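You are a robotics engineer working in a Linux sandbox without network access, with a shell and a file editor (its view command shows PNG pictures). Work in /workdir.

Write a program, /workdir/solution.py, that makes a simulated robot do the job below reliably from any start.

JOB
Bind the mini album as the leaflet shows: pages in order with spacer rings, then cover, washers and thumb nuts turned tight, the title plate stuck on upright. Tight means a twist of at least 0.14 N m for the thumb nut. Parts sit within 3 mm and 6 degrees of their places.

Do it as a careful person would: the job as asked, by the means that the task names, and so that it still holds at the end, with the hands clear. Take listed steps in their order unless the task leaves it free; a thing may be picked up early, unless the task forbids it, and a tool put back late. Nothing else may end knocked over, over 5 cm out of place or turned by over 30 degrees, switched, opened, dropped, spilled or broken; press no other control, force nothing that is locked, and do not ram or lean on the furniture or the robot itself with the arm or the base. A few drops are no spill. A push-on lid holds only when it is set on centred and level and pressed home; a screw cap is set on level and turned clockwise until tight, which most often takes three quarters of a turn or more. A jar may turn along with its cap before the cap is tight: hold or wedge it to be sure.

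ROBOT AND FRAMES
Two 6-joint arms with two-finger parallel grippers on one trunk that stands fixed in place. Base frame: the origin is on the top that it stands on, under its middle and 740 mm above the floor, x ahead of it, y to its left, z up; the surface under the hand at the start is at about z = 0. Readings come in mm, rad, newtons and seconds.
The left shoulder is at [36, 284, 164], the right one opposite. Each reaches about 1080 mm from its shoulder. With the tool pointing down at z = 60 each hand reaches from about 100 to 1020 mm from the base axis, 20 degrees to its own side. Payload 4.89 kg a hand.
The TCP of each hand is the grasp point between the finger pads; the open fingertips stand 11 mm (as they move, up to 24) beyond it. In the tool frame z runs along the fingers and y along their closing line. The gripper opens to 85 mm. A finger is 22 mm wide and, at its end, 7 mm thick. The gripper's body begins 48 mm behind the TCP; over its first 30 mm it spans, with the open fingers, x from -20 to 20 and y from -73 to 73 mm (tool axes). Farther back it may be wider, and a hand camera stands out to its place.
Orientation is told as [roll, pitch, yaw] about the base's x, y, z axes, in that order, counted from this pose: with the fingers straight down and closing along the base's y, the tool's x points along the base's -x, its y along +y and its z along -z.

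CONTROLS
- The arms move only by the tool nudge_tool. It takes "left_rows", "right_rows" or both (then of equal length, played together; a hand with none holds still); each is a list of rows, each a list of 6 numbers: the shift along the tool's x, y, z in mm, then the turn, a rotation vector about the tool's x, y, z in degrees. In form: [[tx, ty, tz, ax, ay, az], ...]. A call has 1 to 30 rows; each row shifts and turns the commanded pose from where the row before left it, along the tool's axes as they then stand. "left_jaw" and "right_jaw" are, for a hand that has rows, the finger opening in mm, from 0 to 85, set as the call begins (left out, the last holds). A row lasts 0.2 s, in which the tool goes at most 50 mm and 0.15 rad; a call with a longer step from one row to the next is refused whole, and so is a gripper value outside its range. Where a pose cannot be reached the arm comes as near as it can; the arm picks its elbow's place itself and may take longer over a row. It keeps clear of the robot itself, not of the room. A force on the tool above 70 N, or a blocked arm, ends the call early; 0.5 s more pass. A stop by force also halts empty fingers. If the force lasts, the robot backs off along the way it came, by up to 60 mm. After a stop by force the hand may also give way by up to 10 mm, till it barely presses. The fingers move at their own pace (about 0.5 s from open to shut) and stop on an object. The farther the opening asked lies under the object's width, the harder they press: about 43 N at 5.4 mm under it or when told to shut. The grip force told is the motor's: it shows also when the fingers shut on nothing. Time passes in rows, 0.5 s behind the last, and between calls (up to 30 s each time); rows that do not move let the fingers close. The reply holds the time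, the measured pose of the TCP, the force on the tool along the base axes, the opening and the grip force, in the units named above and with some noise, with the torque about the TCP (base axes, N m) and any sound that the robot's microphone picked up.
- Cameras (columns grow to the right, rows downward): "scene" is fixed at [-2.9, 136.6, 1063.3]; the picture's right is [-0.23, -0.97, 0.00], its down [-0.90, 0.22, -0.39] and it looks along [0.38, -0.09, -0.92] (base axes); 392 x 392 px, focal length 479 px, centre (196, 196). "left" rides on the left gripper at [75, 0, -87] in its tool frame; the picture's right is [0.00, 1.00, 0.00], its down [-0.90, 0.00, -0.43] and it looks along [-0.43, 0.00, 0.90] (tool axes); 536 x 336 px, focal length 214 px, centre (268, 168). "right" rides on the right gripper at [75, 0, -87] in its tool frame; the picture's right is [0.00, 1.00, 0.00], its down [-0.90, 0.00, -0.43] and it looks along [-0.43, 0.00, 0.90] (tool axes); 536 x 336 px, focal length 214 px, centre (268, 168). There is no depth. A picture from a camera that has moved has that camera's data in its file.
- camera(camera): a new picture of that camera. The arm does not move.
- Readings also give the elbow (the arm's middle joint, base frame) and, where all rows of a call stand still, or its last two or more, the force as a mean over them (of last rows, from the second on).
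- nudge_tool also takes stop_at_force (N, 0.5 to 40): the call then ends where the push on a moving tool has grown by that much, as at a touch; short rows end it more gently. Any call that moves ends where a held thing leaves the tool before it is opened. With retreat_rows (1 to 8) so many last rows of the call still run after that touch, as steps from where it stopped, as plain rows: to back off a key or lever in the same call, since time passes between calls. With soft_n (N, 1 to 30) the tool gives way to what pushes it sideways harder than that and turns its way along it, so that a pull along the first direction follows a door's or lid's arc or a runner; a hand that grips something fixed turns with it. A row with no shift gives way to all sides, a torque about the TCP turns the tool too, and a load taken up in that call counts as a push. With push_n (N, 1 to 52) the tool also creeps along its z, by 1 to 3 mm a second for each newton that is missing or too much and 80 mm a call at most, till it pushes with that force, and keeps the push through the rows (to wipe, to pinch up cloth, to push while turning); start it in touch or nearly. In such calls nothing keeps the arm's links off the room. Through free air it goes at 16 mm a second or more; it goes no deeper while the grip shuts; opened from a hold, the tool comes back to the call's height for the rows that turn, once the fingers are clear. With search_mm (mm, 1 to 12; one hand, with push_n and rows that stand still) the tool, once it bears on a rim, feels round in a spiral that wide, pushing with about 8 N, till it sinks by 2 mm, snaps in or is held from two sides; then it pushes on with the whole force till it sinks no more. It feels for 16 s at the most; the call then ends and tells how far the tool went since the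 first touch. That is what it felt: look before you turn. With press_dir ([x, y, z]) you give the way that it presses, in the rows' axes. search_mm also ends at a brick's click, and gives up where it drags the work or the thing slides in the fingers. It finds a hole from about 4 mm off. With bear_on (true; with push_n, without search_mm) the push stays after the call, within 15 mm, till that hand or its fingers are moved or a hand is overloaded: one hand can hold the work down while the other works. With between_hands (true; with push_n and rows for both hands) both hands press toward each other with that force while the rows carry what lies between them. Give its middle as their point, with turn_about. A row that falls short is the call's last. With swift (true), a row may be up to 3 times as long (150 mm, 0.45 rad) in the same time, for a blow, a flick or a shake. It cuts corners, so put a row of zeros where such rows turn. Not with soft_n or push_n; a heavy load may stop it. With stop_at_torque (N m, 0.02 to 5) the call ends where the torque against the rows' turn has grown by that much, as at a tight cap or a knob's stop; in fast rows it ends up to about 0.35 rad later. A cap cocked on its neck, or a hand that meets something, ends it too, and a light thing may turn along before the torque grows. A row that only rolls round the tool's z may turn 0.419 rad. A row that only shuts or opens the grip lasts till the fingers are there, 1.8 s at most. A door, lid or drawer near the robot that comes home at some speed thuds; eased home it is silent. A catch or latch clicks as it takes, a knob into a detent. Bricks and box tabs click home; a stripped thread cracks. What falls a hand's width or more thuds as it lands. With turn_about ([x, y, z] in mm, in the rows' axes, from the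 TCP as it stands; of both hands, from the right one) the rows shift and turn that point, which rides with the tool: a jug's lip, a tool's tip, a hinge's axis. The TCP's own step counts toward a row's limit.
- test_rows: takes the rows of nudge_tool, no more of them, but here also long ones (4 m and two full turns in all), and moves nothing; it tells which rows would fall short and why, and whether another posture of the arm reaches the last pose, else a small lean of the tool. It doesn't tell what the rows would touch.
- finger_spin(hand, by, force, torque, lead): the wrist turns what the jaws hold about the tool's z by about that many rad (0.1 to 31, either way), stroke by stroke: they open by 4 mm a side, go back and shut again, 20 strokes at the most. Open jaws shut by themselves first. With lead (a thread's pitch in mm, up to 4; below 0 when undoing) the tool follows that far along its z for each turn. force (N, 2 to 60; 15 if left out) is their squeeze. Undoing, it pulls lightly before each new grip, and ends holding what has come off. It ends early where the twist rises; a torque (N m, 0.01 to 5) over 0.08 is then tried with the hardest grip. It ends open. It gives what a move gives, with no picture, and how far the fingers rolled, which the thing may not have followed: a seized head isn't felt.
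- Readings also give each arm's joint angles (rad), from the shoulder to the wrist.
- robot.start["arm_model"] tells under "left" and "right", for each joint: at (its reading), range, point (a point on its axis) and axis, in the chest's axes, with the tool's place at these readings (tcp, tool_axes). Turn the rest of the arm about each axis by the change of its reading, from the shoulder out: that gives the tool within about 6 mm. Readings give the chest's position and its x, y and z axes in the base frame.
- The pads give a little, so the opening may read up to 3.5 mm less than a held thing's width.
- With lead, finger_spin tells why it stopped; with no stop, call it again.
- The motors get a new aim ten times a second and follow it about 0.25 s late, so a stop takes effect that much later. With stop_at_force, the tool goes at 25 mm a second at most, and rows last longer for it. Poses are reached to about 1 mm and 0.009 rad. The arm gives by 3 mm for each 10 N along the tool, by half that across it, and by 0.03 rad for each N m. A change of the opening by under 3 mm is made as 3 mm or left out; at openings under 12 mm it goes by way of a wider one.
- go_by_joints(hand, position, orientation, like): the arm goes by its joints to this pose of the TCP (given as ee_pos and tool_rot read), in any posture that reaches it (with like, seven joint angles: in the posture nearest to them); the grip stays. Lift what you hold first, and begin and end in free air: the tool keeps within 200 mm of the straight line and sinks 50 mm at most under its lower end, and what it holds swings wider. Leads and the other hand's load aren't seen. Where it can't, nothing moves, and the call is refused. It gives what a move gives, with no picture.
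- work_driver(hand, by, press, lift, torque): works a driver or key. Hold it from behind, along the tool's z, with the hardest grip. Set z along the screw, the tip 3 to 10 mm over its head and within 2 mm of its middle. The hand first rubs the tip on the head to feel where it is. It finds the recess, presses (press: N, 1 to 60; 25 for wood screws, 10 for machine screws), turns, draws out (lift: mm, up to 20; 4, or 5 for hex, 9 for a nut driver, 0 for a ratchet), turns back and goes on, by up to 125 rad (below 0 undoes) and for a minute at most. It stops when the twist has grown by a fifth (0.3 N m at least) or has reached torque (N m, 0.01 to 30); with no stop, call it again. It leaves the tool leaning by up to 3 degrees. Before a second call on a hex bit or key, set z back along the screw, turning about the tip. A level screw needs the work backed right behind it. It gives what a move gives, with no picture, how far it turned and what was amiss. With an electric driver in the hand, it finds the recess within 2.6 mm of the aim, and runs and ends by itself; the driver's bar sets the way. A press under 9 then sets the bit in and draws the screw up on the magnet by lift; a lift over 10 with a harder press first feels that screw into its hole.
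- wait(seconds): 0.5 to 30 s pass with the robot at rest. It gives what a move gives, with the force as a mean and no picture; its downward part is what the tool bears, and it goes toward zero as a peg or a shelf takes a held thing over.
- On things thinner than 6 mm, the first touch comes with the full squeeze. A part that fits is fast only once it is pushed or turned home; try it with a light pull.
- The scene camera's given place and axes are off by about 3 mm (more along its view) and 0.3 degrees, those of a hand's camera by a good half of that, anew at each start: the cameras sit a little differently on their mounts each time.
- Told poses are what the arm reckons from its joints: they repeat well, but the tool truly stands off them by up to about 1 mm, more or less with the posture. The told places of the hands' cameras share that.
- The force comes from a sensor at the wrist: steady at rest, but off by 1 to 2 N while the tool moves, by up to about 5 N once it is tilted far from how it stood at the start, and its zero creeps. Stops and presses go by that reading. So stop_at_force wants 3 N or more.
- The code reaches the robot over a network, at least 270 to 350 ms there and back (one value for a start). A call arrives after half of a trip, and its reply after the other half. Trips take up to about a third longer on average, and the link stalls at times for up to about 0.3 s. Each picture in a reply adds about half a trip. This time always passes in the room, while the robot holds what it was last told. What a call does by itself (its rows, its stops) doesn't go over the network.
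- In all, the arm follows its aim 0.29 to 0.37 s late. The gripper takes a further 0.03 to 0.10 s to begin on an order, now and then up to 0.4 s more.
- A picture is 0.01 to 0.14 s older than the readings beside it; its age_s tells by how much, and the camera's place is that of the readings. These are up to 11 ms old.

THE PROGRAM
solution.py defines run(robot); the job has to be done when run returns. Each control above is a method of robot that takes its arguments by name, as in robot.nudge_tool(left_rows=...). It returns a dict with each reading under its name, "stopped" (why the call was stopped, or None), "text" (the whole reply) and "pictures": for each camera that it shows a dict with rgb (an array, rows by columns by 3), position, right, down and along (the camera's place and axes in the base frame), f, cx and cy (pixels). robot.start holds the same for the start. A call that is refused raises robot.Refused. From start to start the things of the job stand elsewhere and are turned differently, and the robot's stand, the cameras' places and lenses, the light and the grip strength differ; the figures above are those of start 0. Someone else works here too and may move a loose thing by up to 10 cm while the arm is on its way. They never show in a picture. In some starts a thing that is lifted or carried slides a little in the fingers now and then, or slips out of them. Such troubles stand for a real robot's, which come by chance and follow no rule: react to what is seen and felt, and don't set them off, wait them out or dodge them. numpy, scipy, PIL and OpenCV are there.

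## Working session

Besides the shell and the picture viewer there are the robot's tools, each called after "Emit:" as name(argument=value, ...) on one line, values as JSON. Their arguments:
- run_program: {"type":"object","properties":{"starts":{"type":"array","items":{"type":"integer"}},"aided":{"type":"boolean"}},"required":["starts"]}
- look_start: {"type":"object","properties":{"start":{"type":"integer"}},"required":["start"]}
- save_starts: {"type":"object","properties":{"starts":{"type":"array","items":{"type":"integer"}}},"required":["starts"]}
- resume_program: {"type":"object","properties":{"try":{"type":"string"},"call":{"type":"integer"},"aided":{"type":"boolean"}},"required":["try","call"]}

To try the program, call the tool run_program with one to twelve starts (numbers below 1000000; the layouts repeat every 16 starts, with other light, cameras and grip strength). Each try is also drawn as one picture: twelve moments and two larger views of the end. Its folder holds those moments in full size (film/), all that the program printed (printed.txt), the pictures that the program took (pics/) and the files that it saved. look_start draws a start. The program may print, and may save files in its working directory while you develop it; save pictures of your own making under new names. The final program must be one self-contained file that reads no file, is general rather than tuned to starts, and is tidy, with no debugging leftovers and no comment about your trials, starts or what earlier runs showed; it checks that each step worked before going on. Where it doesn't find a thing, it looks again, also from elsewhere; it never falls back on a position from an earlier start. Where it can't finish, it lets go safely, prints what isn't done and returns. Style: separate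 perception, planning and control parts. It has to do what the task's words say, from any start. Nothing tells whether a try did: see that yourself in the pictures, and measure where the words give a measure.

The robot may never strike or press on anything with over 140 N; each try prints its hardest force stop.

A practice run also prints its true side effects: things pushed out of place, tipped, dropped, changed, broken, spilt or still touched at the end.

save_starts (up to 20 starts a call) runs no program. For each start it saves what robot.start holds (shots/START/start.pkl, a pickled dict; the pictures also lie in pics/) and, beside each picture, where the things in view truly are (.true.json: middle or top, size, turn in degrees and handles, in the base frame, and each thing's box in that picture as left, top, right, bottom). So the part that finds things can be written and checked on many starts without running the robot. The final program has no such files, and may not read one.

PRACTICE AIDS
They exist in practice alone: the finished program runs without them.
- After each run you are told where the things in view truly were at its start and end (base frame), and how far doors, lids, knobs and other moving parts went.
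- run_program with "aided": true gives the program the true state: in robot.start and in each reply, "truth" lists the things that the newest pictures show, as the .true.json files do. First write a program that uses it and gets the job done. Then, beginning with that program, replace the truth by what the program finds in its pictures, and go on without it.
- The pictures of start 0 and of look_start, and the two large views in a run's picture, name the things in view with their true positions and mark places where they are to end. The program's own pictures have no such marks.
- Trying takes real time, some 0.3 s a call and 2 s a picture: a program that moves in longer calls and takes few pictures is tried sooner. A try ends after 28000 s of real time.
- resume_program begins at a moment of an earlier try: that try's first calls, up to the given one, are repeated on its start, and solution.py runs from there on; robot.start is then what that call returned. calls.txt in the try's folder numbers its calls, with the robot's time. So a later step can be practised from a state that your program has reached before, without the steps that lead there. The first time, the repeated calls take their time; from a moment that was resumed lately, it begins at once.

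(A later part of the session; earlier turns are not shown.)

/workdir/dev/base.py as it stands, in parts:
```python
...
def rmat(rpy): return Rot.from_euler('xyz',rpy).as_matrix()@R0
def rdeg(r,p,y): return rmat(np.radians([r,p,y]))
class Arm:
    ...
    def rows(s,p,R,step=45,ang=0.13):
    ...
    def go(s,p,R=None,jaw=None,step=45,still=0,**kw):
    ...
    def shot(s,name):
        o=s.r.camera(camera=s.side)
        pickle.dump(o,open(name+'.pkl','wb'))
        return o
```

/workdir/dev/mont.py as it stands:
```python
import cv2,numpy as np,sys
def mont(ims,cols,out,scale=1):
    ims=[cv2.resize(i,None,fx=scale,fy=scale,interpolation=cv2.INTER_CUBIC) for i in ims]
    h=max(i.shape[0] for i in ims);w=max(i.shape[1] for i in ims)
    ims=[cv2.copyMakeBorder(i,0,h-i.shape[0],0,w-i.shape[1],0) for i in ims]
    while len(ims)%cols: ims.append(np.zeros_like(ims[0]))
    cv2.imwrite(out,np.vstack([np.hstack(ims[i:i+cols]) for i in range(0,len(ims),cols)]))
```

View /workdir/view/a.png

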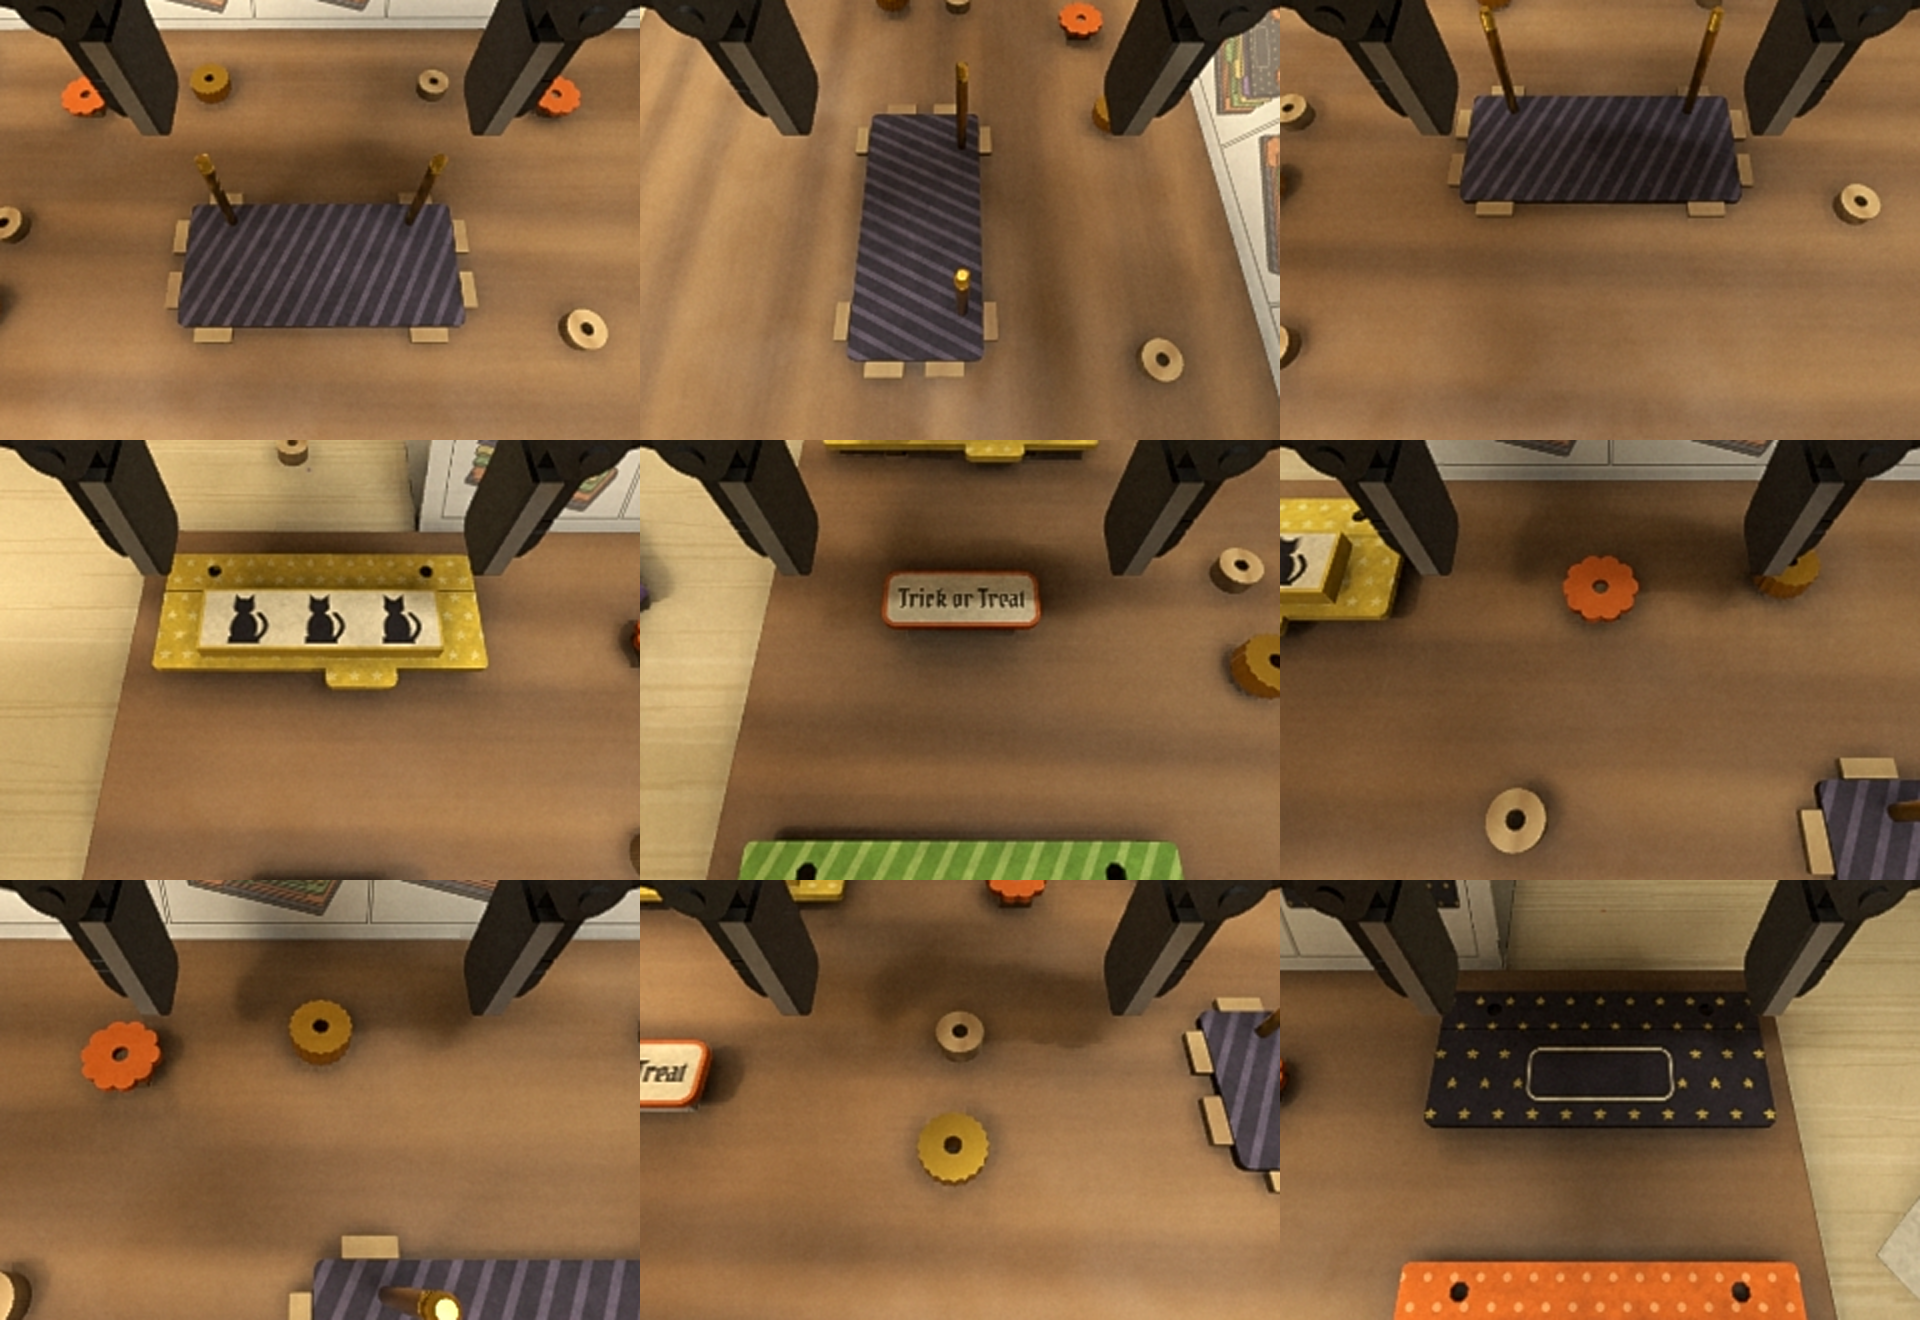

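```bash
cd /workdir; cat >> dev/mont.py <<'EOF'
import pickle,json
def loadpic(path):
    j=json.load(open(path.replace('.png','.json')));j['rgb']=cv2.imread(path)[...,::-1].copy()
    for k in ('position','right','down','along'): j[k]=np.array(j[k],float)
    return j
def proj(pic,P):
    d=np.asarray(P,float)-pic['position'];a=d@pic['along']
    return np.stack([pic['cx']+pic['f']*(d@pic['right'])/a,pic['cy']+pic['f']*(d@pic['down'])/a],-1)
def rect(pic,c,z,hx,hy,res=0.15,grid=5):
    xs=c[0]+hx-np.arange(int(2*hx/res))*res; ys=c[1]+hy-np.arange(int(2*hy/res))*res
    X,Y=np.meshgrid(xs,ys,indexing='ij')
    uv=proj(pic,np.stack([X,Y,np.full_like(X,z)],-1)).astype(np.float32)-0.5
    im=cv2.remap(pic['rgb'][...,::-1].copy(),uv[...,0],uv[...,1],cv2.INTER_CUBIC)
    if grid:
        for gx in np.arange(-int(hx/grid)*grid,hx,grid):
            for gy in np.arange(-int(hy/grid)*grid,hy,grid):
                r=int(round((hx-gx)/res));cc=int(round((hy-gy)/res))
                cv2.circle(im,(cc,r),2 if (gx%10==0 and gy%10==0) else 1,(255,255,0) if gx and gy else (0,0,255),-1)
    return im
EOF
python3 -c "
import sys;sys.path.insert(0,'dev')
from mont import *
f=lambda n:loadpic(f'runs/002_start0/pics/{n:03d}_left.png')
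mont([rect(f(35),(470,340),19,36,68),rect(f(35),(470,340),27,36,68),rect(f(62),(370,-170),19,36,68),rect(f(72),(265,-170),19,36,68),rect(f(67),(470,-170),20,36,68),rect(f(20),(370,85),12,36,68)],2,'view/a.png',1)
"
```

```text
(no output)
```

View /workdir/view/a.png

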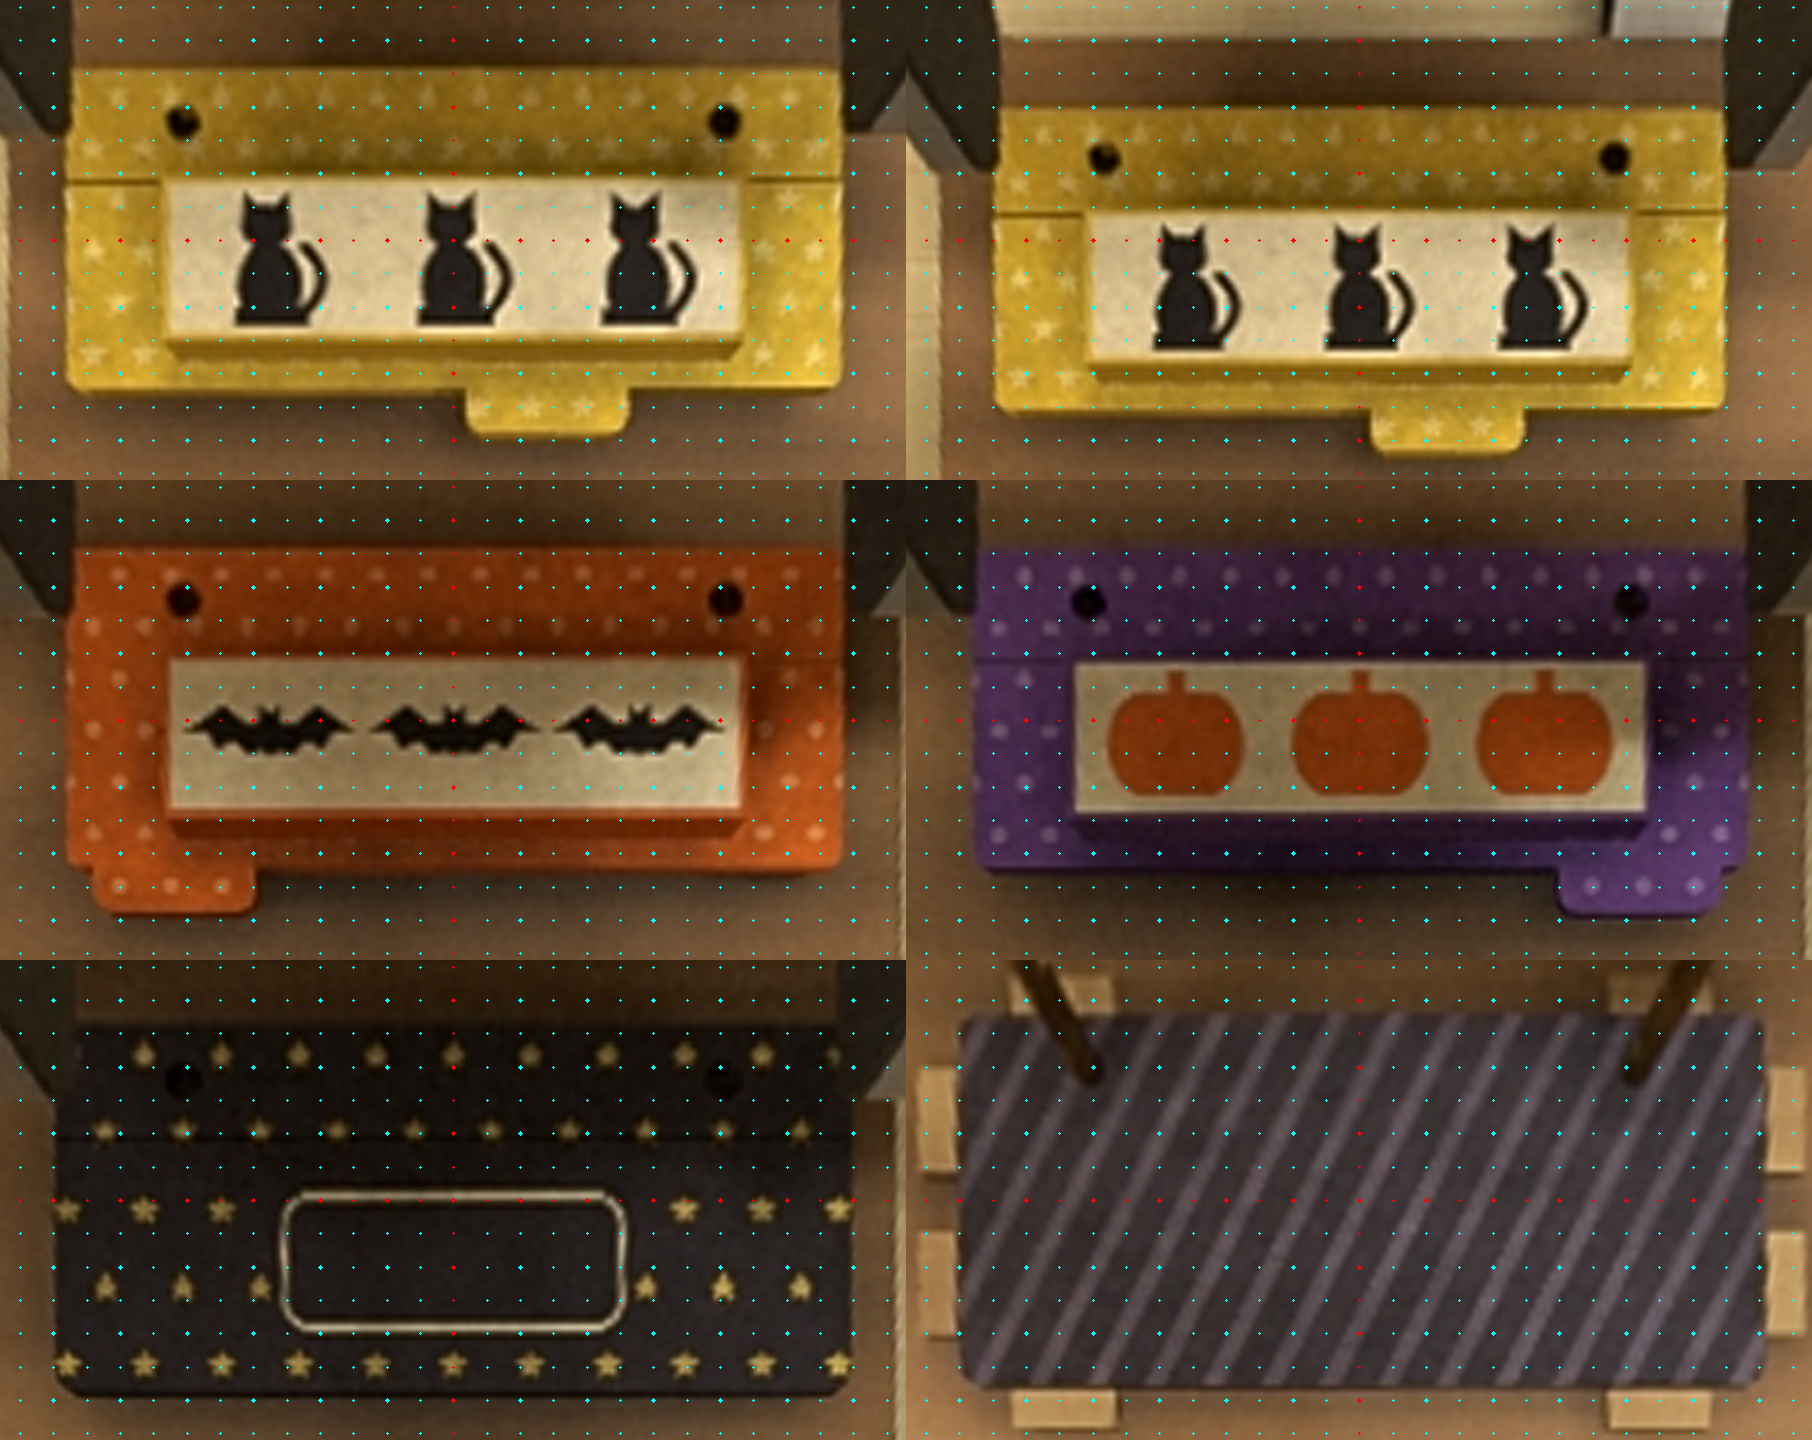

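```bash
cd /workdir; cat dev/base.py > solution.py; cat >> solution.py <<'EOF'
def run(robot):
    L=Arm(robot,'left');Rr=Arm(robot,'right')
    k=0
    for a in (L,Rr):
        home=a.p.copy()
        a.go([380,85,200],rdeg(0,0,0))
        for p,r in [((380,85,120),(0,0,0)),((380,85,120),(0,0,60)),((380,85,120),(0,0,120)),((380,85,200),(0,0,120)),((380,85,200),(0,0,0)),((380,85,120),(0,0,-60)),((380,85,120),(0,0,-120)),
                    ((380,85,120),(0,25,0)),((380,85,120),(20,0,0)),((380,85,120),(-20,-15,0)),((440,85,120),(0,0,0)),((440,165,120),(0,0,0)),((440,5,120),(0,0,0))]:
            a.go(p,rdeg(*r),still=2);o=a.shot(f'{a.side}cal{k}');k+=1
        a.go([290,110,100],rdeg(0,0,0))
        for w in ((85,70,57,40,24,16,0) if a is L else (85,24,0)):
            a.go([290,110,42],jaw=w,still=3)
            a.shot(f'{a.side}jaw{w}')
            o=a.go([290,110,10],step=2,stop_at_force=4)
            print(o['text'].split('\n')[-3:],o['text'].split('\n')[0])
            o=robot.wait(seconds=0.5);print('TOUCH',w,o[a.side+'_ee_pos'],o[a.side+'_ft_force'],o[a.side+'_gripper_width'])
            a.p=np.array(o[a.side+'_ee_pos'])
        a.go([290,110,150],jaw=85)
        if a is L: a.go([420,380,250])
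    print(robot.test_rows(right_rows=Rr.rows([60,100,60],rdeg(0,0,0),step=60)))
EOF
```

```text
(no output)
```

Emit:
run_program(starts=[0])

```text
start 0: the program ran to its end; ended at 162 s after 100 calls; force stops 0; side effects: none; picture: runs/003_start0/film.png
truly, at the start (base frame, mm): album page middle [370.0, -170.0, 21.0], turned -90.0 degrees; spacer ring middle [471.0, 23.0, 12.0], turned -134.0 degrees; spacer ring middle [281.0, 208.0, 12.0], turned 68.0 degrees; album page middle [265.0, 340.0, 21.0], turned -90.0 degrees; spacer ring middle [175.0, -5.0, 4.0], turned -117.0 degrees; spacer ring middle [135.0, 12.0, 4.0], turned -107.0 degrees; album page middle [470.0, 340.0, 21.0], turned -90.0 degrees; spacer ring middle [388.0, 233.0, 12.0], turned 178.0 degrees; spacer ring middle [340.0, -26.0, 12.0], turned -156.0 degrees; album page middle [265.0, -170.0, 21.0], turned -90.0 degrees; spacer ring middle [575.0, 354.0, 4.0], turned -108.0 degrees; spacer ring middle [200.0, -140.0, 12.0], turned -157.0 degrees; album front cover middle [471.0, -170.0, 18.0], turned -90.0 degrees; title plate middle [370.0, 340.0, 19.0], turned -90.0 degrees; flower washer middle [460.0, 210.0, 18.0], turned -90.0 degrees; flower washer middle [460.0, -40.0, 18.0], turned -90.0 degrees
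truly, at the end (base frame, mm): album page middle [370.0, -170.0, 21.0], turned -90.0 degrees; spacer ring middle [471.0, 23.0, 12.0], turned -134.0 degrees; spacer ring middle [281.0, 208.0, 12.0], turned 68.0 degrees; album page middle [265.0, 340.0, 21.0], turned -90.0 degrees; spacer ring middle [175.0, -5.0, 4.0], turned -117.0 degrees; spacer ring middle [135.0, 12.0, 4.0], turned -107.0 degrees; album page middle [470.0, 340.0, 21.0], turned -90.0 degrees; spacer ring middle [388.0, 233.0, 12.0], turned 178.0 degrees; spacer ring middle [340.0, -26.0, 12.0], turned -156.0 degrees; album page middle [265.0, -170.0, 21.0], turned -90.0 degrees; spacer ring middle [575.0, 354.0, 4.0], turned -108.0 degrees; spacer ring middle [200.0, -140.0, 12.0], turned -157.0 degrees; album front cover middle [471.0, -170.0, 18.0], turned -90.0 degrees; title plate middle [370.0, 340.0, 19.0], turned -90.0 degrees; flower washer middle [460.0, 210.0, 18.0], turned -90.0 degrees; thumb nut middle [470.0, 145.0, 14.0], turned -90.0 degrees
.7, -0.2] w 85.0 0.0 None [] t 138.9
right go [290 110 100] -> [288.9, 110.1, 99.6] [-0.002, 0.001, 0.0] F [-0.6, 0.5, 0.4] w 85.0 0.0 None [] t 141.3
right go [290 110  42] -> [289.5, 110.1, 42.5] [0.0, 0.003, 0.0] F [0.2, 0.7, 0.3] w 85.0 0.1 None [] t 143.2
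right go [290 110  10] -> [289.7, 110.2, 18.4] [0.0, 0.003, 0.0] F [-0.1, 0.3, 1.1] w 85.0 0.2 stopped in row 14 (right hand): the force on the tool changed by as much as was asked; the commanded pose now lies on the row's line, as far along as the tool got [] t 147.4
['chest position: [0.0, 0.1, 163.8]', 'chest axes: [[1.0, 0.0, 0.0], [0.0, 1.0, 0.0], [0.0, 0.0, 1.0]]', "stopped in row 14 (right hand): the force on the tool changed by as much as was asked; the commanded pose now lies on the row's line, as far along as the tool got"] time_s: 147.4
TOUCH 85 [289.7, 110.2, 18.4] [0.0, 0.1, 0.8] 85.0
right go [290 110  42] -> [289.3, 109.6, 41.9] [0.002, 0.0, 0.0] F [-0.4, 0.9, -0.4] w 23.4 0.1 None [] t 150.4
right go [290 110  10] -> [289.5, 109.6, 31.7] [0.002, 0.0, 0.0] F [0.0, 0.7, 1.3] w 23.4 0.0 stopped in row 8 (right hand): the force on the tool changed by as much as was asked; the commanded pose now lies on the row's line, as far along as the tool got [] t 153.2
['chest position: [0.0, 0.1, 163.8]', 'chest axes: [[1.0, 0.0, 0.0], [0.0, 1.0, 0.0], [0.0, 0.0, 1.0]]', "stopped in row 8 (right hand): the force on the tool changed by as much as was asked; the commanded pose now lies on the row's line, as far along as the tool got"] time_s: 153.2
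TOUCH 24 [289.5, 109.6, 31.7] [0.1, 0.5, 1.0] 23.4
right go [290 110  42] -> [290.3, 110.6, 41.6] [0.002, 0.0, 0.0] F [0.1, 0.8, -0.1] w 0.0 34.8 None [] t 156.2
right go [290 110  10] -> [290.4, 110.4, 31.4] [0.002, 0.0, 0.0] F [0.6, 1.2, 0.6] w 0.0 34.7 stopped in row 7 (right hand): the force on the tool changed by as much as was asked; the commanded pose now lies on the row's line, as far along as the tool got [] t 159.0
['chest position: [0.0, 0.1, 163.8]', 'chest axes: [[1.0, 0.0, 0.0], [0.0, 1.0, 0.0], [0.0, 0.0, 1.0]]', "stopped in row 7 (right hand): the force on the tool changed by as much as was asked; the commanded pose now lies on the row's line, as far along as the tool got"] time_s: 159.0
TOUCH 0 [290.4, 110.4, 31.4] [0.5, 1.2, 0.4] 0.0
right go [290 110 150] -> [290.4, 109.8, 149.8] [-0.002, 0.0, 0.0] F [0.3, 0.7, -0.3] w 85.0 0.1 None [] t 161.8
{'stopped': None, 'text': 'every row is in reach', 'every row is in reach': '', 'pictures': {}}
```

```bash
cd /workdir; grep -E "TOUCH|stopped in row" runs/003_start0/printed.txt | grep TOUCH; grep "stopped" runs/003_start0/printed.txt | grep -v "force on the tool" | head
cat > dev/ba.py <<'EOF'
import sys,pickle,glob,numpy as np,cv2,re
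from scipy.optimize import least_squares
from scipy.spatial.transform import Rotation as Rot
side=sys.argv[2]
fs=sorted(glob.glob(f'{sys.argv[1]}/{side}cal*.pkl'),key=lambda s:int(re.findall(r'(\d+)\.pkl',s)[0]))
O=[pickle.load(open(f,'rb')) for f in fs]
P=[o['pictures'][side] for o in O]
sift=cv2.SIFT_create(contrastThreshold=0.02,enable_precise_upscale=True)
K=[]
for p in P:
    g=cv2.cvtColor(p['rgb'],cv2.COLOR_RGB2GRAY);m=np.full(g.shape,255,np.uint8);m[195:,:200]=0;m[195:,336:]=0;m[290:]=0
    k,d=sift.detectAndCompute(g,m);K.append((np.array([x.pt for x in k])+0.5,d))
def rays(p,uv,x):
    A=np.stack([p['right'],p['down'],p['along']],1)
    n=(uv-[p['cx'],p['cy']])/(p['f']*(1+x[6]));n=n*(1+x[7]*(n**2).sum(1,keepdims=True))
    d=np.c_[n,np.ones(len(n))]@(A@Rot.from_rotvec(x[3:6]).as_matrix()).T
    return p['position']+A@x[:3],d/np.linalg.norm(d,axis=1,keepdims=True)
M=[];bf=cv2.BFMatcher()
def epi(i,j,a,b,x):
    o1,d1=rays(P[i],a,x);o2,d2=rays(P[j],b,x)
    n=np.cross(d1,d2);s=np.linalg.norm(n,axis=1)
    t1=np.einsum('ij,ij->i',np.cross(o2-o1,d2),n)/s**2
    return (n@(o2-o1))/s/np.abs(t1)*214,o1+d1*t1[:,None],s
for i in range(len(P)):
  for j in range(i):
    m=[a for a,b in bf.knnMatch(K[i][1],K[j][1],k=2) if a.distance<0.7*b.distance]
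    if len(m)<3: continue
    a=K[i][0][[x.queryIdx for x in m]];b=K[j][0][[x.trainIdx for x in m]]
    e,X,s=epi(i,j,a,b,np.zeros(8));ok=(abs(e)<5)&(s>0.15)&(X[:,2]>-20)&(X[:,2]<270)
    if ok.sum():M.append((i,j,a[ok],b[ok]))
print(sum(len(m[2]) for m in M),'matches')
for free in ([0,1,2,3,4,5],[0,1,2,3,4,5,6],[0,1,2,3,4,5,6,7]):
    def full(y): x=np.zeros(8);x[free]=y;return x
    f=lambda y:np.concatenate([epi(*m,full(y))[0] for m in M])
    r=least_squares(f,np.zeros(len(free)),loss='cauchy',f_scale=0.3,x_scale='jac')
    x=full(r.x);print('t',x[:3].round(2),'rot',np.degrees(x[3:6]).round(3),'f,k',x[6:].round(4),'med',np.median(abs(r.fun)).round(3),'cost',r.cost.round(1))
    Z=np.concatenate([epi(*m,x)[1] for m in M]);sel=(abs(Z[:,0]-370)<25)&(abs(Z[:,1]-85)<58);print('  back z',np.median(Z[sel,2]),sel.sum())
EOF
python3 dev/ba.py runs/003_start0 left;python3 dev/ba.py runs/003_start0 right
```

```text
TOUCH 85 [289.4, 109.6, 19.0] [0.2, 0.2, 1.5] 85.0
TOUCH 70 [290.7, 109.8, 24.3] [0.1, 0.5, 1.6] 70.3
TOUCH 57 [289.6, 110.7, 27.8] [-0.2, 0.2, 1.3] 57.0
TOUCH 40 [290.3, 110.0, 30.6] [0.5, 0.3, 0.8] 40.2
TOUCH 24 [290.0, 110.0, 32.1] [0.3, -0.3, 0.9] 24.5
TOUCH 16 [289.7, 110.0, 32.5] [0.2, 0.1, 1.0] 16.4
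TOUCH 0 [290.4, 109.8, 32.1] [0.1, 0.0, 0.9] 0.0
TOUCH 85 [289.7, 110.2, 18.4] [0.0, 0.1, 0.8] 85.0
TOUCH 24 [289.5, 109.6, 31.7] [0.1, 0.5, 1.0] 23.4
TOUCH 0 [290.4, 110.4, 31.4] [0.5, 1.2, 0.4] 0.0
{'stopped': None, 'text': 'every row is in reach', 'every row is in reach': '', 'pictures': {}}
2072 matches
t [ 0.34  1.27 -3.72] rot [ 0.255 -0.005 -0.011] f,k [0. 0.] med 0.249 cost 87.7
  back z 11.49345273668726 579
t [ 0.35  1.24 -3.93] rot [ 0.246 -0.008 -0.009] f,k [0.0011 0.    ] med 0.246 cost 87.6
  back z 11.492140995336598 579
t [ 0.35  1.24 -4.  ] rot [ 0.249 -0.008 -0.009] f,k [ 0.0013 -0.0005] med 0.247 cost 87.6
  back z 11.484174140448062 579
2392 matches
t [0.32 1.08 2.13] rot [0.046 0.015 0.207] f,k [0. 0.] med 0.275 cost 107.3
  back z 11.941558302064351 537
t [0.35 0.95 1.47] rot [0.008 0.006 0.212] f,k [0.0036 0.    ] med 0.272 cost 106.7
  back z 11.985763231750411 537
t [0.34 0.94 1.53] rot [0.005 0.008 0.211] f,k [0.0034 0.0004] med 0.271 cost 106.6
  back z 11.988017466604703 538
```

```bash
cd /workdir; cat >> dev/mont.py <<'EOF'
from scipy.spatial.transform import Rotation as Rot
def fix(p,t,rdeg):
    p=dict(p);A=np.stack([p['right'],p['down'],p['along']],1)
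    p['position']=p['position']+A@np.array(t);A=A@Rot.from_rotvec(np.radians(rdeg)).as_matrix()
    p['right'],p['down'],p['along']=A.T;return p
def vrect(pic,c,h=14,res=0.07):
    v=np.array(c)-pic['position'];v[2]=0;v/=np.linalg.norm(v);r=np.cross(v,[0,0,1.])
    s=np.arange(-h,h,res);A,B=np.meshgrid(s,-s)
    uv=proj(pic,np.array(c)+A[...,None]*r+B[...,None]*np.array([0,0,1.])).astype(np.float32)-0.5
    im=cv2.remap(pic['rgb'][...,::-1].copy(),uv[...,0],uv[...,1],cv2.INTER_CUBIC)
    for a in range(-12,13,2):
        for b in range(-12,13,2): cv2.circle(im,(int((a+h)/res),int((h-b)/res)),1,(255,255,0) if a and b else (0,0,255),-1)
    return im
EOF
python3 -c "
import sys;sys.path.insert(0,'dev')
from mont import *
f=lambda n:fix(loadpic(f'runs/002_start0/pics/{n:03d}_left.png'),[0.34,1.27,-3.72],[0.255,0,-0.01])
g=lambda n:fix(pickle.load(open(f'runs/003_start0/leftcal{n}.pkl','rb'))['pictures']['left'],[0.34,1.27,-3.72],[0.255,0,-0.01])
ims=[vrect(p,(388,y,68)) for p in (f(30),g(0),g(7),g(2)) for y in (127,43)]
mont(ims,4,'view/a.png',1)
mont([rect(f(35),(470,340),19,36,68),rect(f(35),(470,340),27,36,68),rect(f(67),(470,-170),20,36,68),rect(f(20),(370,85),12,36,68),
np.hstack([rect(f(40),(370,340),22,18,34,0.1),rect(f(45),(460,210),19,18,14,0.1)])[:,:906],np.hstack([rect(f(50),(470,145),20,14,14,0.07),rect(f(55),(388,233),16,14,14,0.07)])],2,'view/b.png',1)
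"
```

```text
(no output)
```

View /workdir/view/a.png

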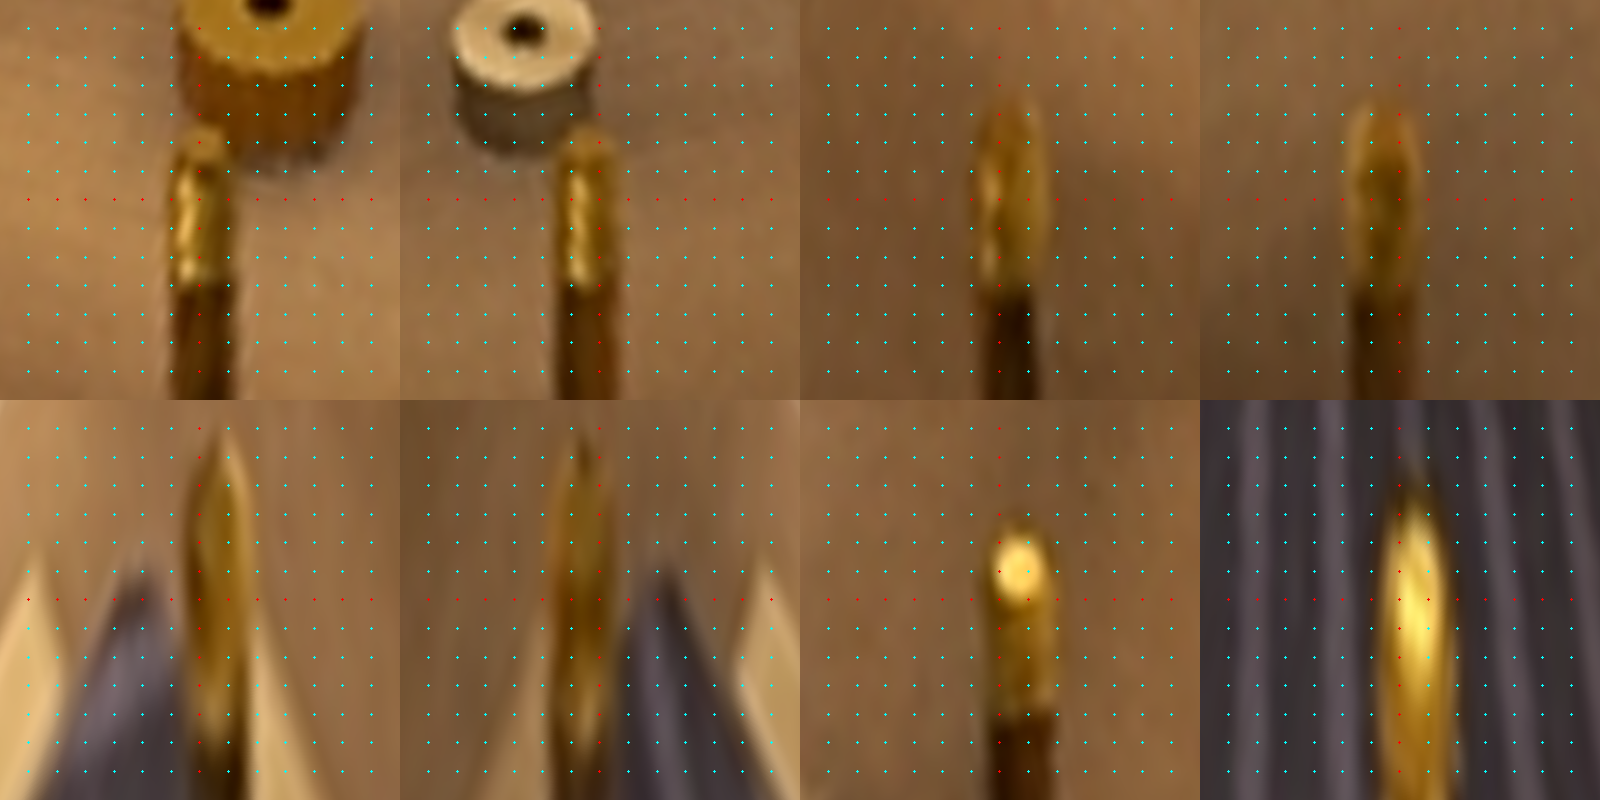

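View /workdir/view/b.png

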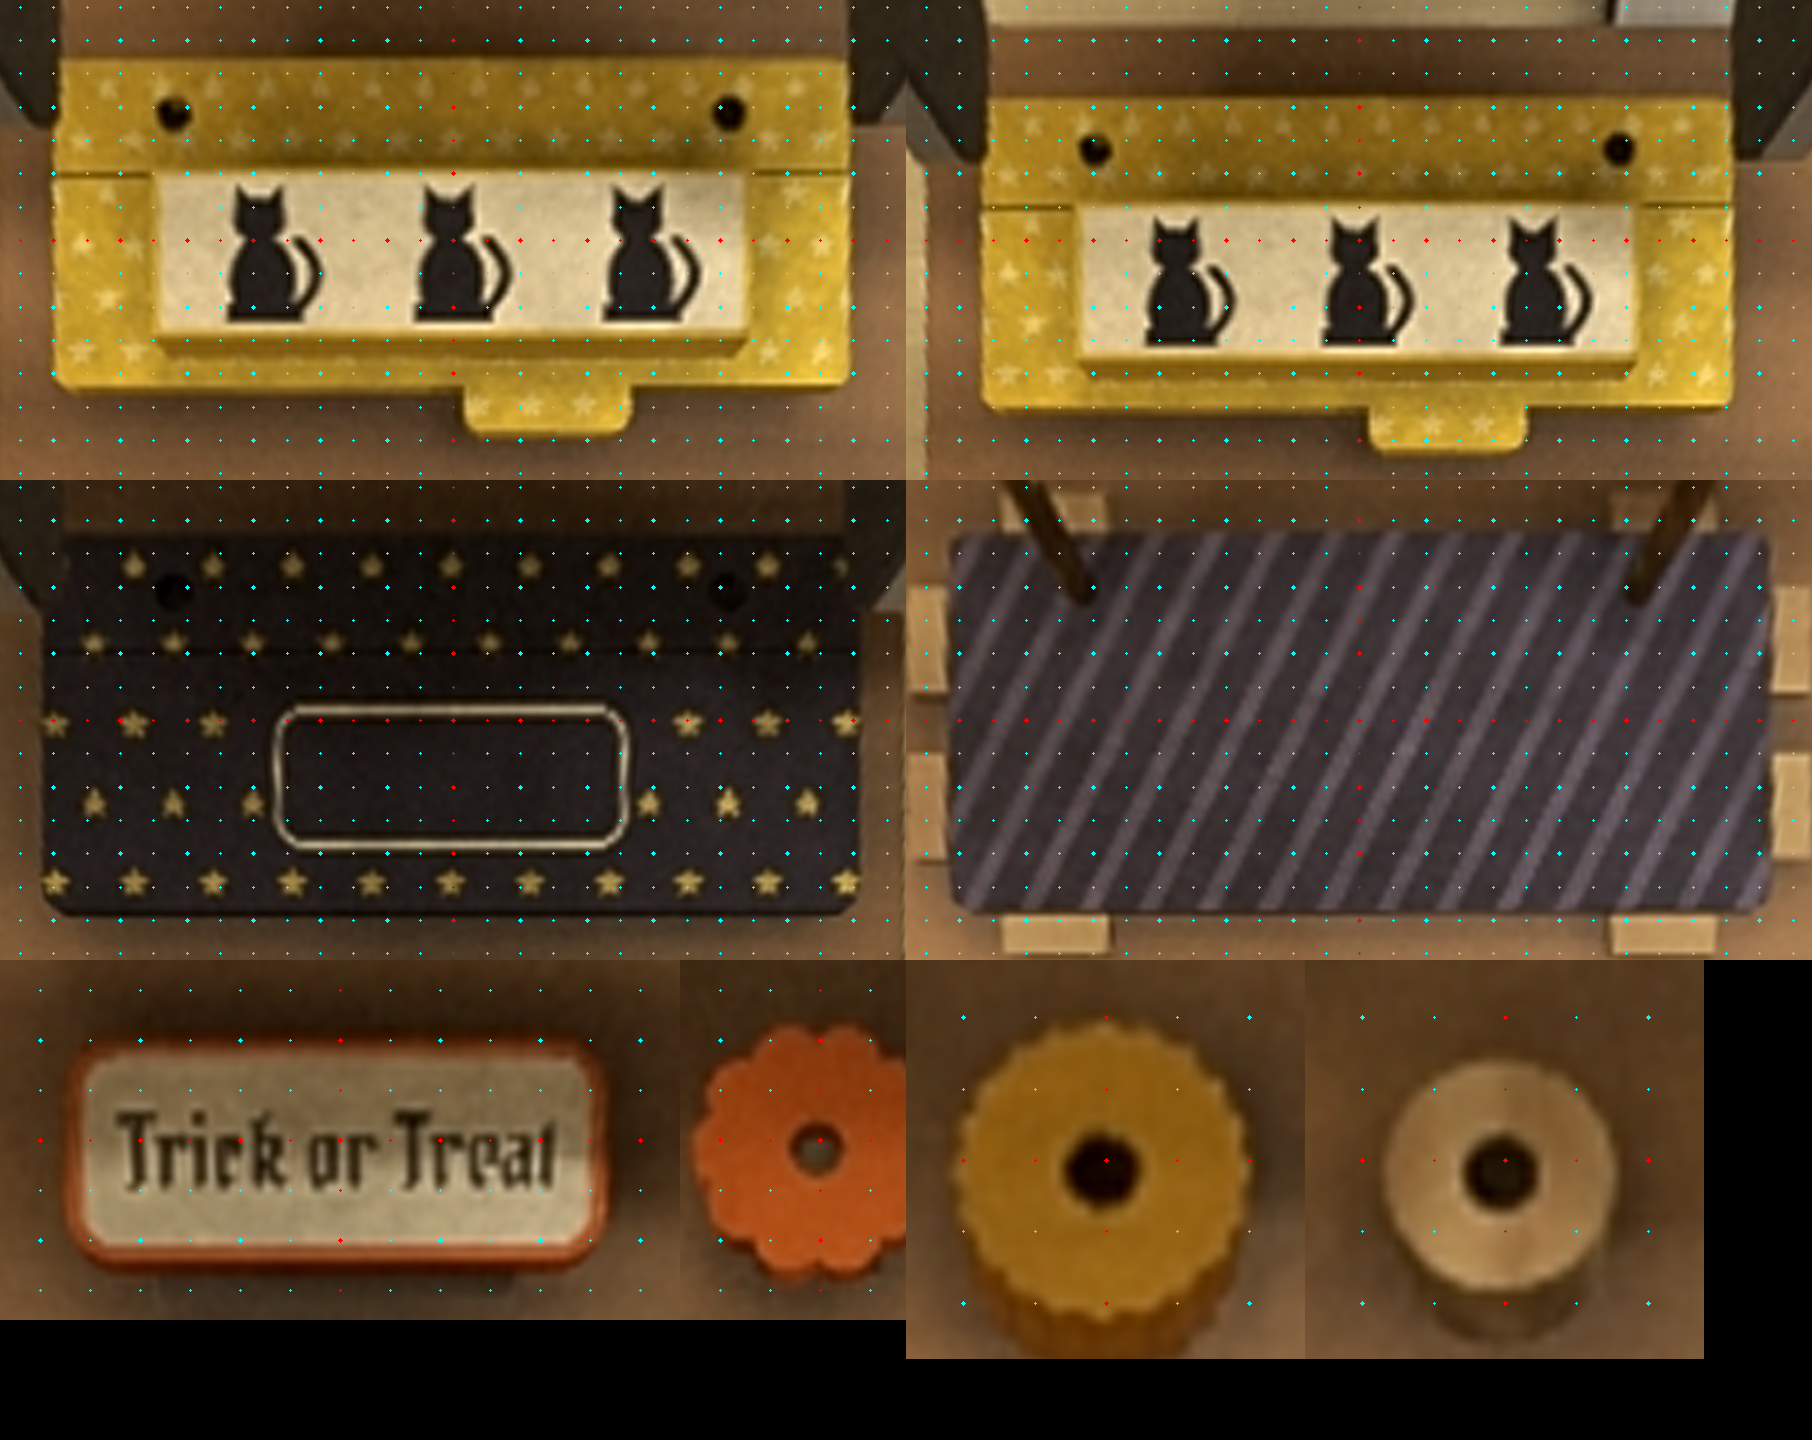

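```bash
cd /workdir; cat >> dev/base.py <<'EOF'
def meas(a): return np.array(a.last[a.side+'_ee_pos']),rmat(a.last[a.side+'_tool_rot'])
def trim(a,p,R,n=4,tol=0.15):
    for i in range(n):
        mp,mR=meas(a);e=np.array(p)-mp;er=Rot.from_matrix(R@mR.T).as_rotvec()
        if np.abs(e).max()<=tol and np.abs(er).max()<0.0025: break
        a.go(a.p+e,Rot.from_rotvec(er).as_matrix()@a.R)
def sync(a):
    a.p,a.R=meas(a)
EOF
cat dev/base.py > solution.py; cat >> solution.py <<'EOF'
def run(robot):
    L=Arm(robot,'left');R=rdeg(0,0,0)
    L.go([388,233,100],R,jaw=30)
    L.go([387.5,233.2,45],R); trim(L,[387.5,233.2,45],R)
    L.shot('pre')
    L.go(L.p+[0,0,-11]); L.go(L.p,jaw=12,still=3); L.shot('grip')
    L.go(L.p+[0,0,80]); L.shot('lift')
    L.go([389.3,126.5,106]); trim(L,[389.3,126.5,106],R); L.shot('hover')
    for dx,dy in [(0,0),(0,.5),(0,1),(0,1.5),(0,2),(0,3),(0,-.5),(0,-1),(0,-1.5),(0,-2),(0.7,0),(1.4,0),(2.1,0),(-.7,0),(-1.4,0),(-2.1,0)]:
        t=np.array([389.3+dx,126.5+dy,99])
        L.go(t,R);trim(L,t,R);q=L.p.copy();m0=meas(L)[0]
        o=L.go(q+[0,0,-12],step=2,stop_at_force=4)
        print('PROBE',dx,dy,m0,o['left_ee_pos'],o['left_ft_force'],o['left_torque'],o['stopped'] is not None,o['left_gripper_width'])
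        if o['stopped']: L.p[2]=o['left_ee_pos'][2]
        if (dx,dy) in((0,0),(0,3),(-2.1,0)): L.shot(f'probe{dx}_{dy}')
        L.go(q+[0,0,3])
    L.shot('end')
EOF
```

```text
(no output)
```

Emit:
run_program(starts=[0], aided=true)

```text
start 0: the program ran to its end; ended at 164 s after 134 calls; force stops 0; side effects: al ring20 is still touched; picture: runs/004_start0/film.png
truly, at the start (base frame, mm): album page middle [370.0, -170.0, 21.0], turned -90.0 degrees; spacer ring middle [471.0, 23.0, 12.0], turned -134.0 degrees; spacer ring middle [281.0, 208.0, 12.0], turned 68.0 degrees; album page middle [265.0, 340.0, 21.0], turned -90.0 degrees; spacer ring middle [175.0, -5.0, 4.0], turned -117.0 degrees; spacer ring middle [135.0, 12.0, 4.0], turned -107.0 degrees; album page middle [470.0, 340.0, 21.0], turned -90.0 degrees; spacer ring middle [388.0, 233.0, 12.0], turned 178.0 degrees; spacer ring middle [340.0, -26.0, 12.0], turned -156.0 degrees; album page middle [265.0, -170.0, 21.0], turned -90.0 degrees; spacer ring middle [575.0, 354.0, 4.0], turned -108.0 degrees; spacer ring middle [200.0, -140.0, 12.0], turned -157.0 degrees; album front cover middle [471.0, -170.0, 18.0], turned -90.0 degrees; title plate middle [370.0, 340.0, 19.0], turned -90.0 degrees; flower washer middle [460.0, 210.0, 18.0], turned -90.0 degrees; flower washer middle [460.0, -40.0, 18.0], turned -90.0 degrees
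truly, at the end (base frame, mm): album page middle [370.0, -170.0, 21.0], turned -90.0 degrees; spacer ring middle [471.0, 23.0, 12.0], turned -134.0 degrees; spacer ring middle [281.0, 208.0, 12.0], turned 68.0 degrees; album page middle [265.0, 340.0, 21.0], turned -90.0 degrees; spacer ring middle [175.0, -5.0, 4.0], turned -117.0 degrees; spacer ring middle [135.0, 12.0, 4.0], turned -107.0 degrees; album page middle [470.0, 340.0, 21.0], turned -90.0 degrees; spacer ring middle [388.0, 126.0, 85.0], turned 180.0 degrees; spacer ring middle [340.0, -26.0, 12.0], turned -156.0 degrees; album page middle [265.0, -170.0, 21.0], turned -90.0 degrees; spacer ring middle [575.0, 354.0, 4.0], turned -108.0 degrees; spacer ring middle [200.0, -140.0, 12.0], turned -157.0 degrees; album front cover middle [471.0, -170.0, 18.0], turned -90.0 degrees; title plate middle [370.0, 340.0, 19.0], turned -90.0 degrees; flower washer middle [460.0, 210.0, 18.0], turned -90.0 degrees; flower washer middle [460.0, -40.0, 18.0], turned -90.0 degrees
w 5 (left hand): the force on the tool changed by as much as was asked; the commanded pose now lies on the row's line, as far along as the tool got [] t 143.9
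PROBE -0.7 0 [388.  126.5  98.6] [388.8, 126.2, 93.2] [-0.1, -0.4, 1.0] [0.05, 0.0, -0.01] True 15.7
left go [388.5 126.3 101.6] -> [388.8, 126.4, 101.4] [0.0, 0.0, 0.0] F [0.2, 0.2, -0.1] w 15.7 20.0 None [] t 145.1
left go [387.9 126.5  99. ] -> [387.5, 126.6, 99.4] [0.0, 0.0, 0.0] F [0.2, -0.3, 0.3] w 15.7 19.8 None [] t 146.2
left go [388.3 126.4  98.6] -> [388.7, 126.2, 98.4] [0.0, 0.0, 0.0] F [0.4, -0.3, 0.3] w 15.7 20.4 None [] t 147.4
left go [387.5 126.7  99.2] -> [387.6, 126.4, 99.4] [0.0, 0.0, 0.0] F [0.5, -0.3, -0.1] w 15.7 20.6 None [] t 148.5
left go [387.8 126.8  98.8] -> [387.6, 126.4, 99.4] [0.0, 0.0, 0.0] F [0.3, -0.5, 0.2] w 15.7 19.5 None [] t 149.7
left go [388.1 126.9  98.4] -> [388.0, 127.4, 98.2] [0.0, 0.0, 0.0] F [0.4, -0.4, 0.5] w 15.7 20.3 None [] t 150.8
left go [388.1 126.9  86.4] -> [388.1, 127.3, 93.1] [0.0, 0.0, 0.0] F [0.1, -0.1, 0.9] w 15.7 19.9 stopped in row 5 (left hand): the force on the tool changed by as much as was asked; the commanded pose now lies on the row's line, as far along as the tool got [] t 152.6
PROBE -1.4 0 [388.  127.4  98.2] [388.1, 127.3, 93.1] [0.1, -0.1, 0.9] [0.0, 0.01, -0.01] True 15.7
left go [388.1 126.9 101.4] -> [387.9, 127.5, 101.5] [0.0, 0.0, 0.0] F [0.2, -0.4, -0.5] w 15.7 20.1 None [] t 153.8
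left go [387.2 126.5  99. ] -> [387.8, 126.4, 99.3] [0.0, 0.0, 0.0] F [0.4, 0.1, 0.0] w 15.7 19.6 None [] t 154.9
left go [386.6 126.6  98.7] -> [386.7, 126.6, 99.3] [0.0, 0.0, 0.0] F [0.1, -0.1, 0.0] w 15.7 19.8 None [] t 156.0
left go [387.1 126.5  98.4] -> [386.6, 126.6, 98.0] [0.0, 0.0, 0.0] F [0.2, -0.1, 0.4] w 15.7 20.3 None [] t 157.2
left go [387.7 126.4  99.4] -> [387.7, 126.2, 99.1] [0.0, 0.0, 0.0] F [0.0, 0.0, 0.4] w 15.7 20.0 None [] t 158.3
left go [387.2 126.7  99.3] -> [387.7, 126.2, 99.1] [0.0, 0.0, 0.0] F [-0.1, 0.2, 0.1] w 15.7 20.4 None [] t 159.4
left go [387.2 126.7  87.3] -> [387.7, 126.4, 93.2] [0.0, 0.0, 0.0] F [0.1, -0.4, 1.4] w 15.7 20.1 stopped in row 5 (left hand): the force on the tool changed by as much as was asked; the commanded pose now lies on the row's line, as far along as the tool got [] t 161.4
PROBE -2.1 0 [387.7 126.2  99.1] [387.7, 126.4, 93.2] [0.1, -0.4, 1.4] [0.05, 0.04, 0.0] True 15.7
left go [387.2 126.7 102.3] -> [387.2, 126.4, 102.9] [0.0, 0.0, 0.0] F [-0.2, 0.2, -0.4] w 15.7 20.4 None [] t 163.0
```

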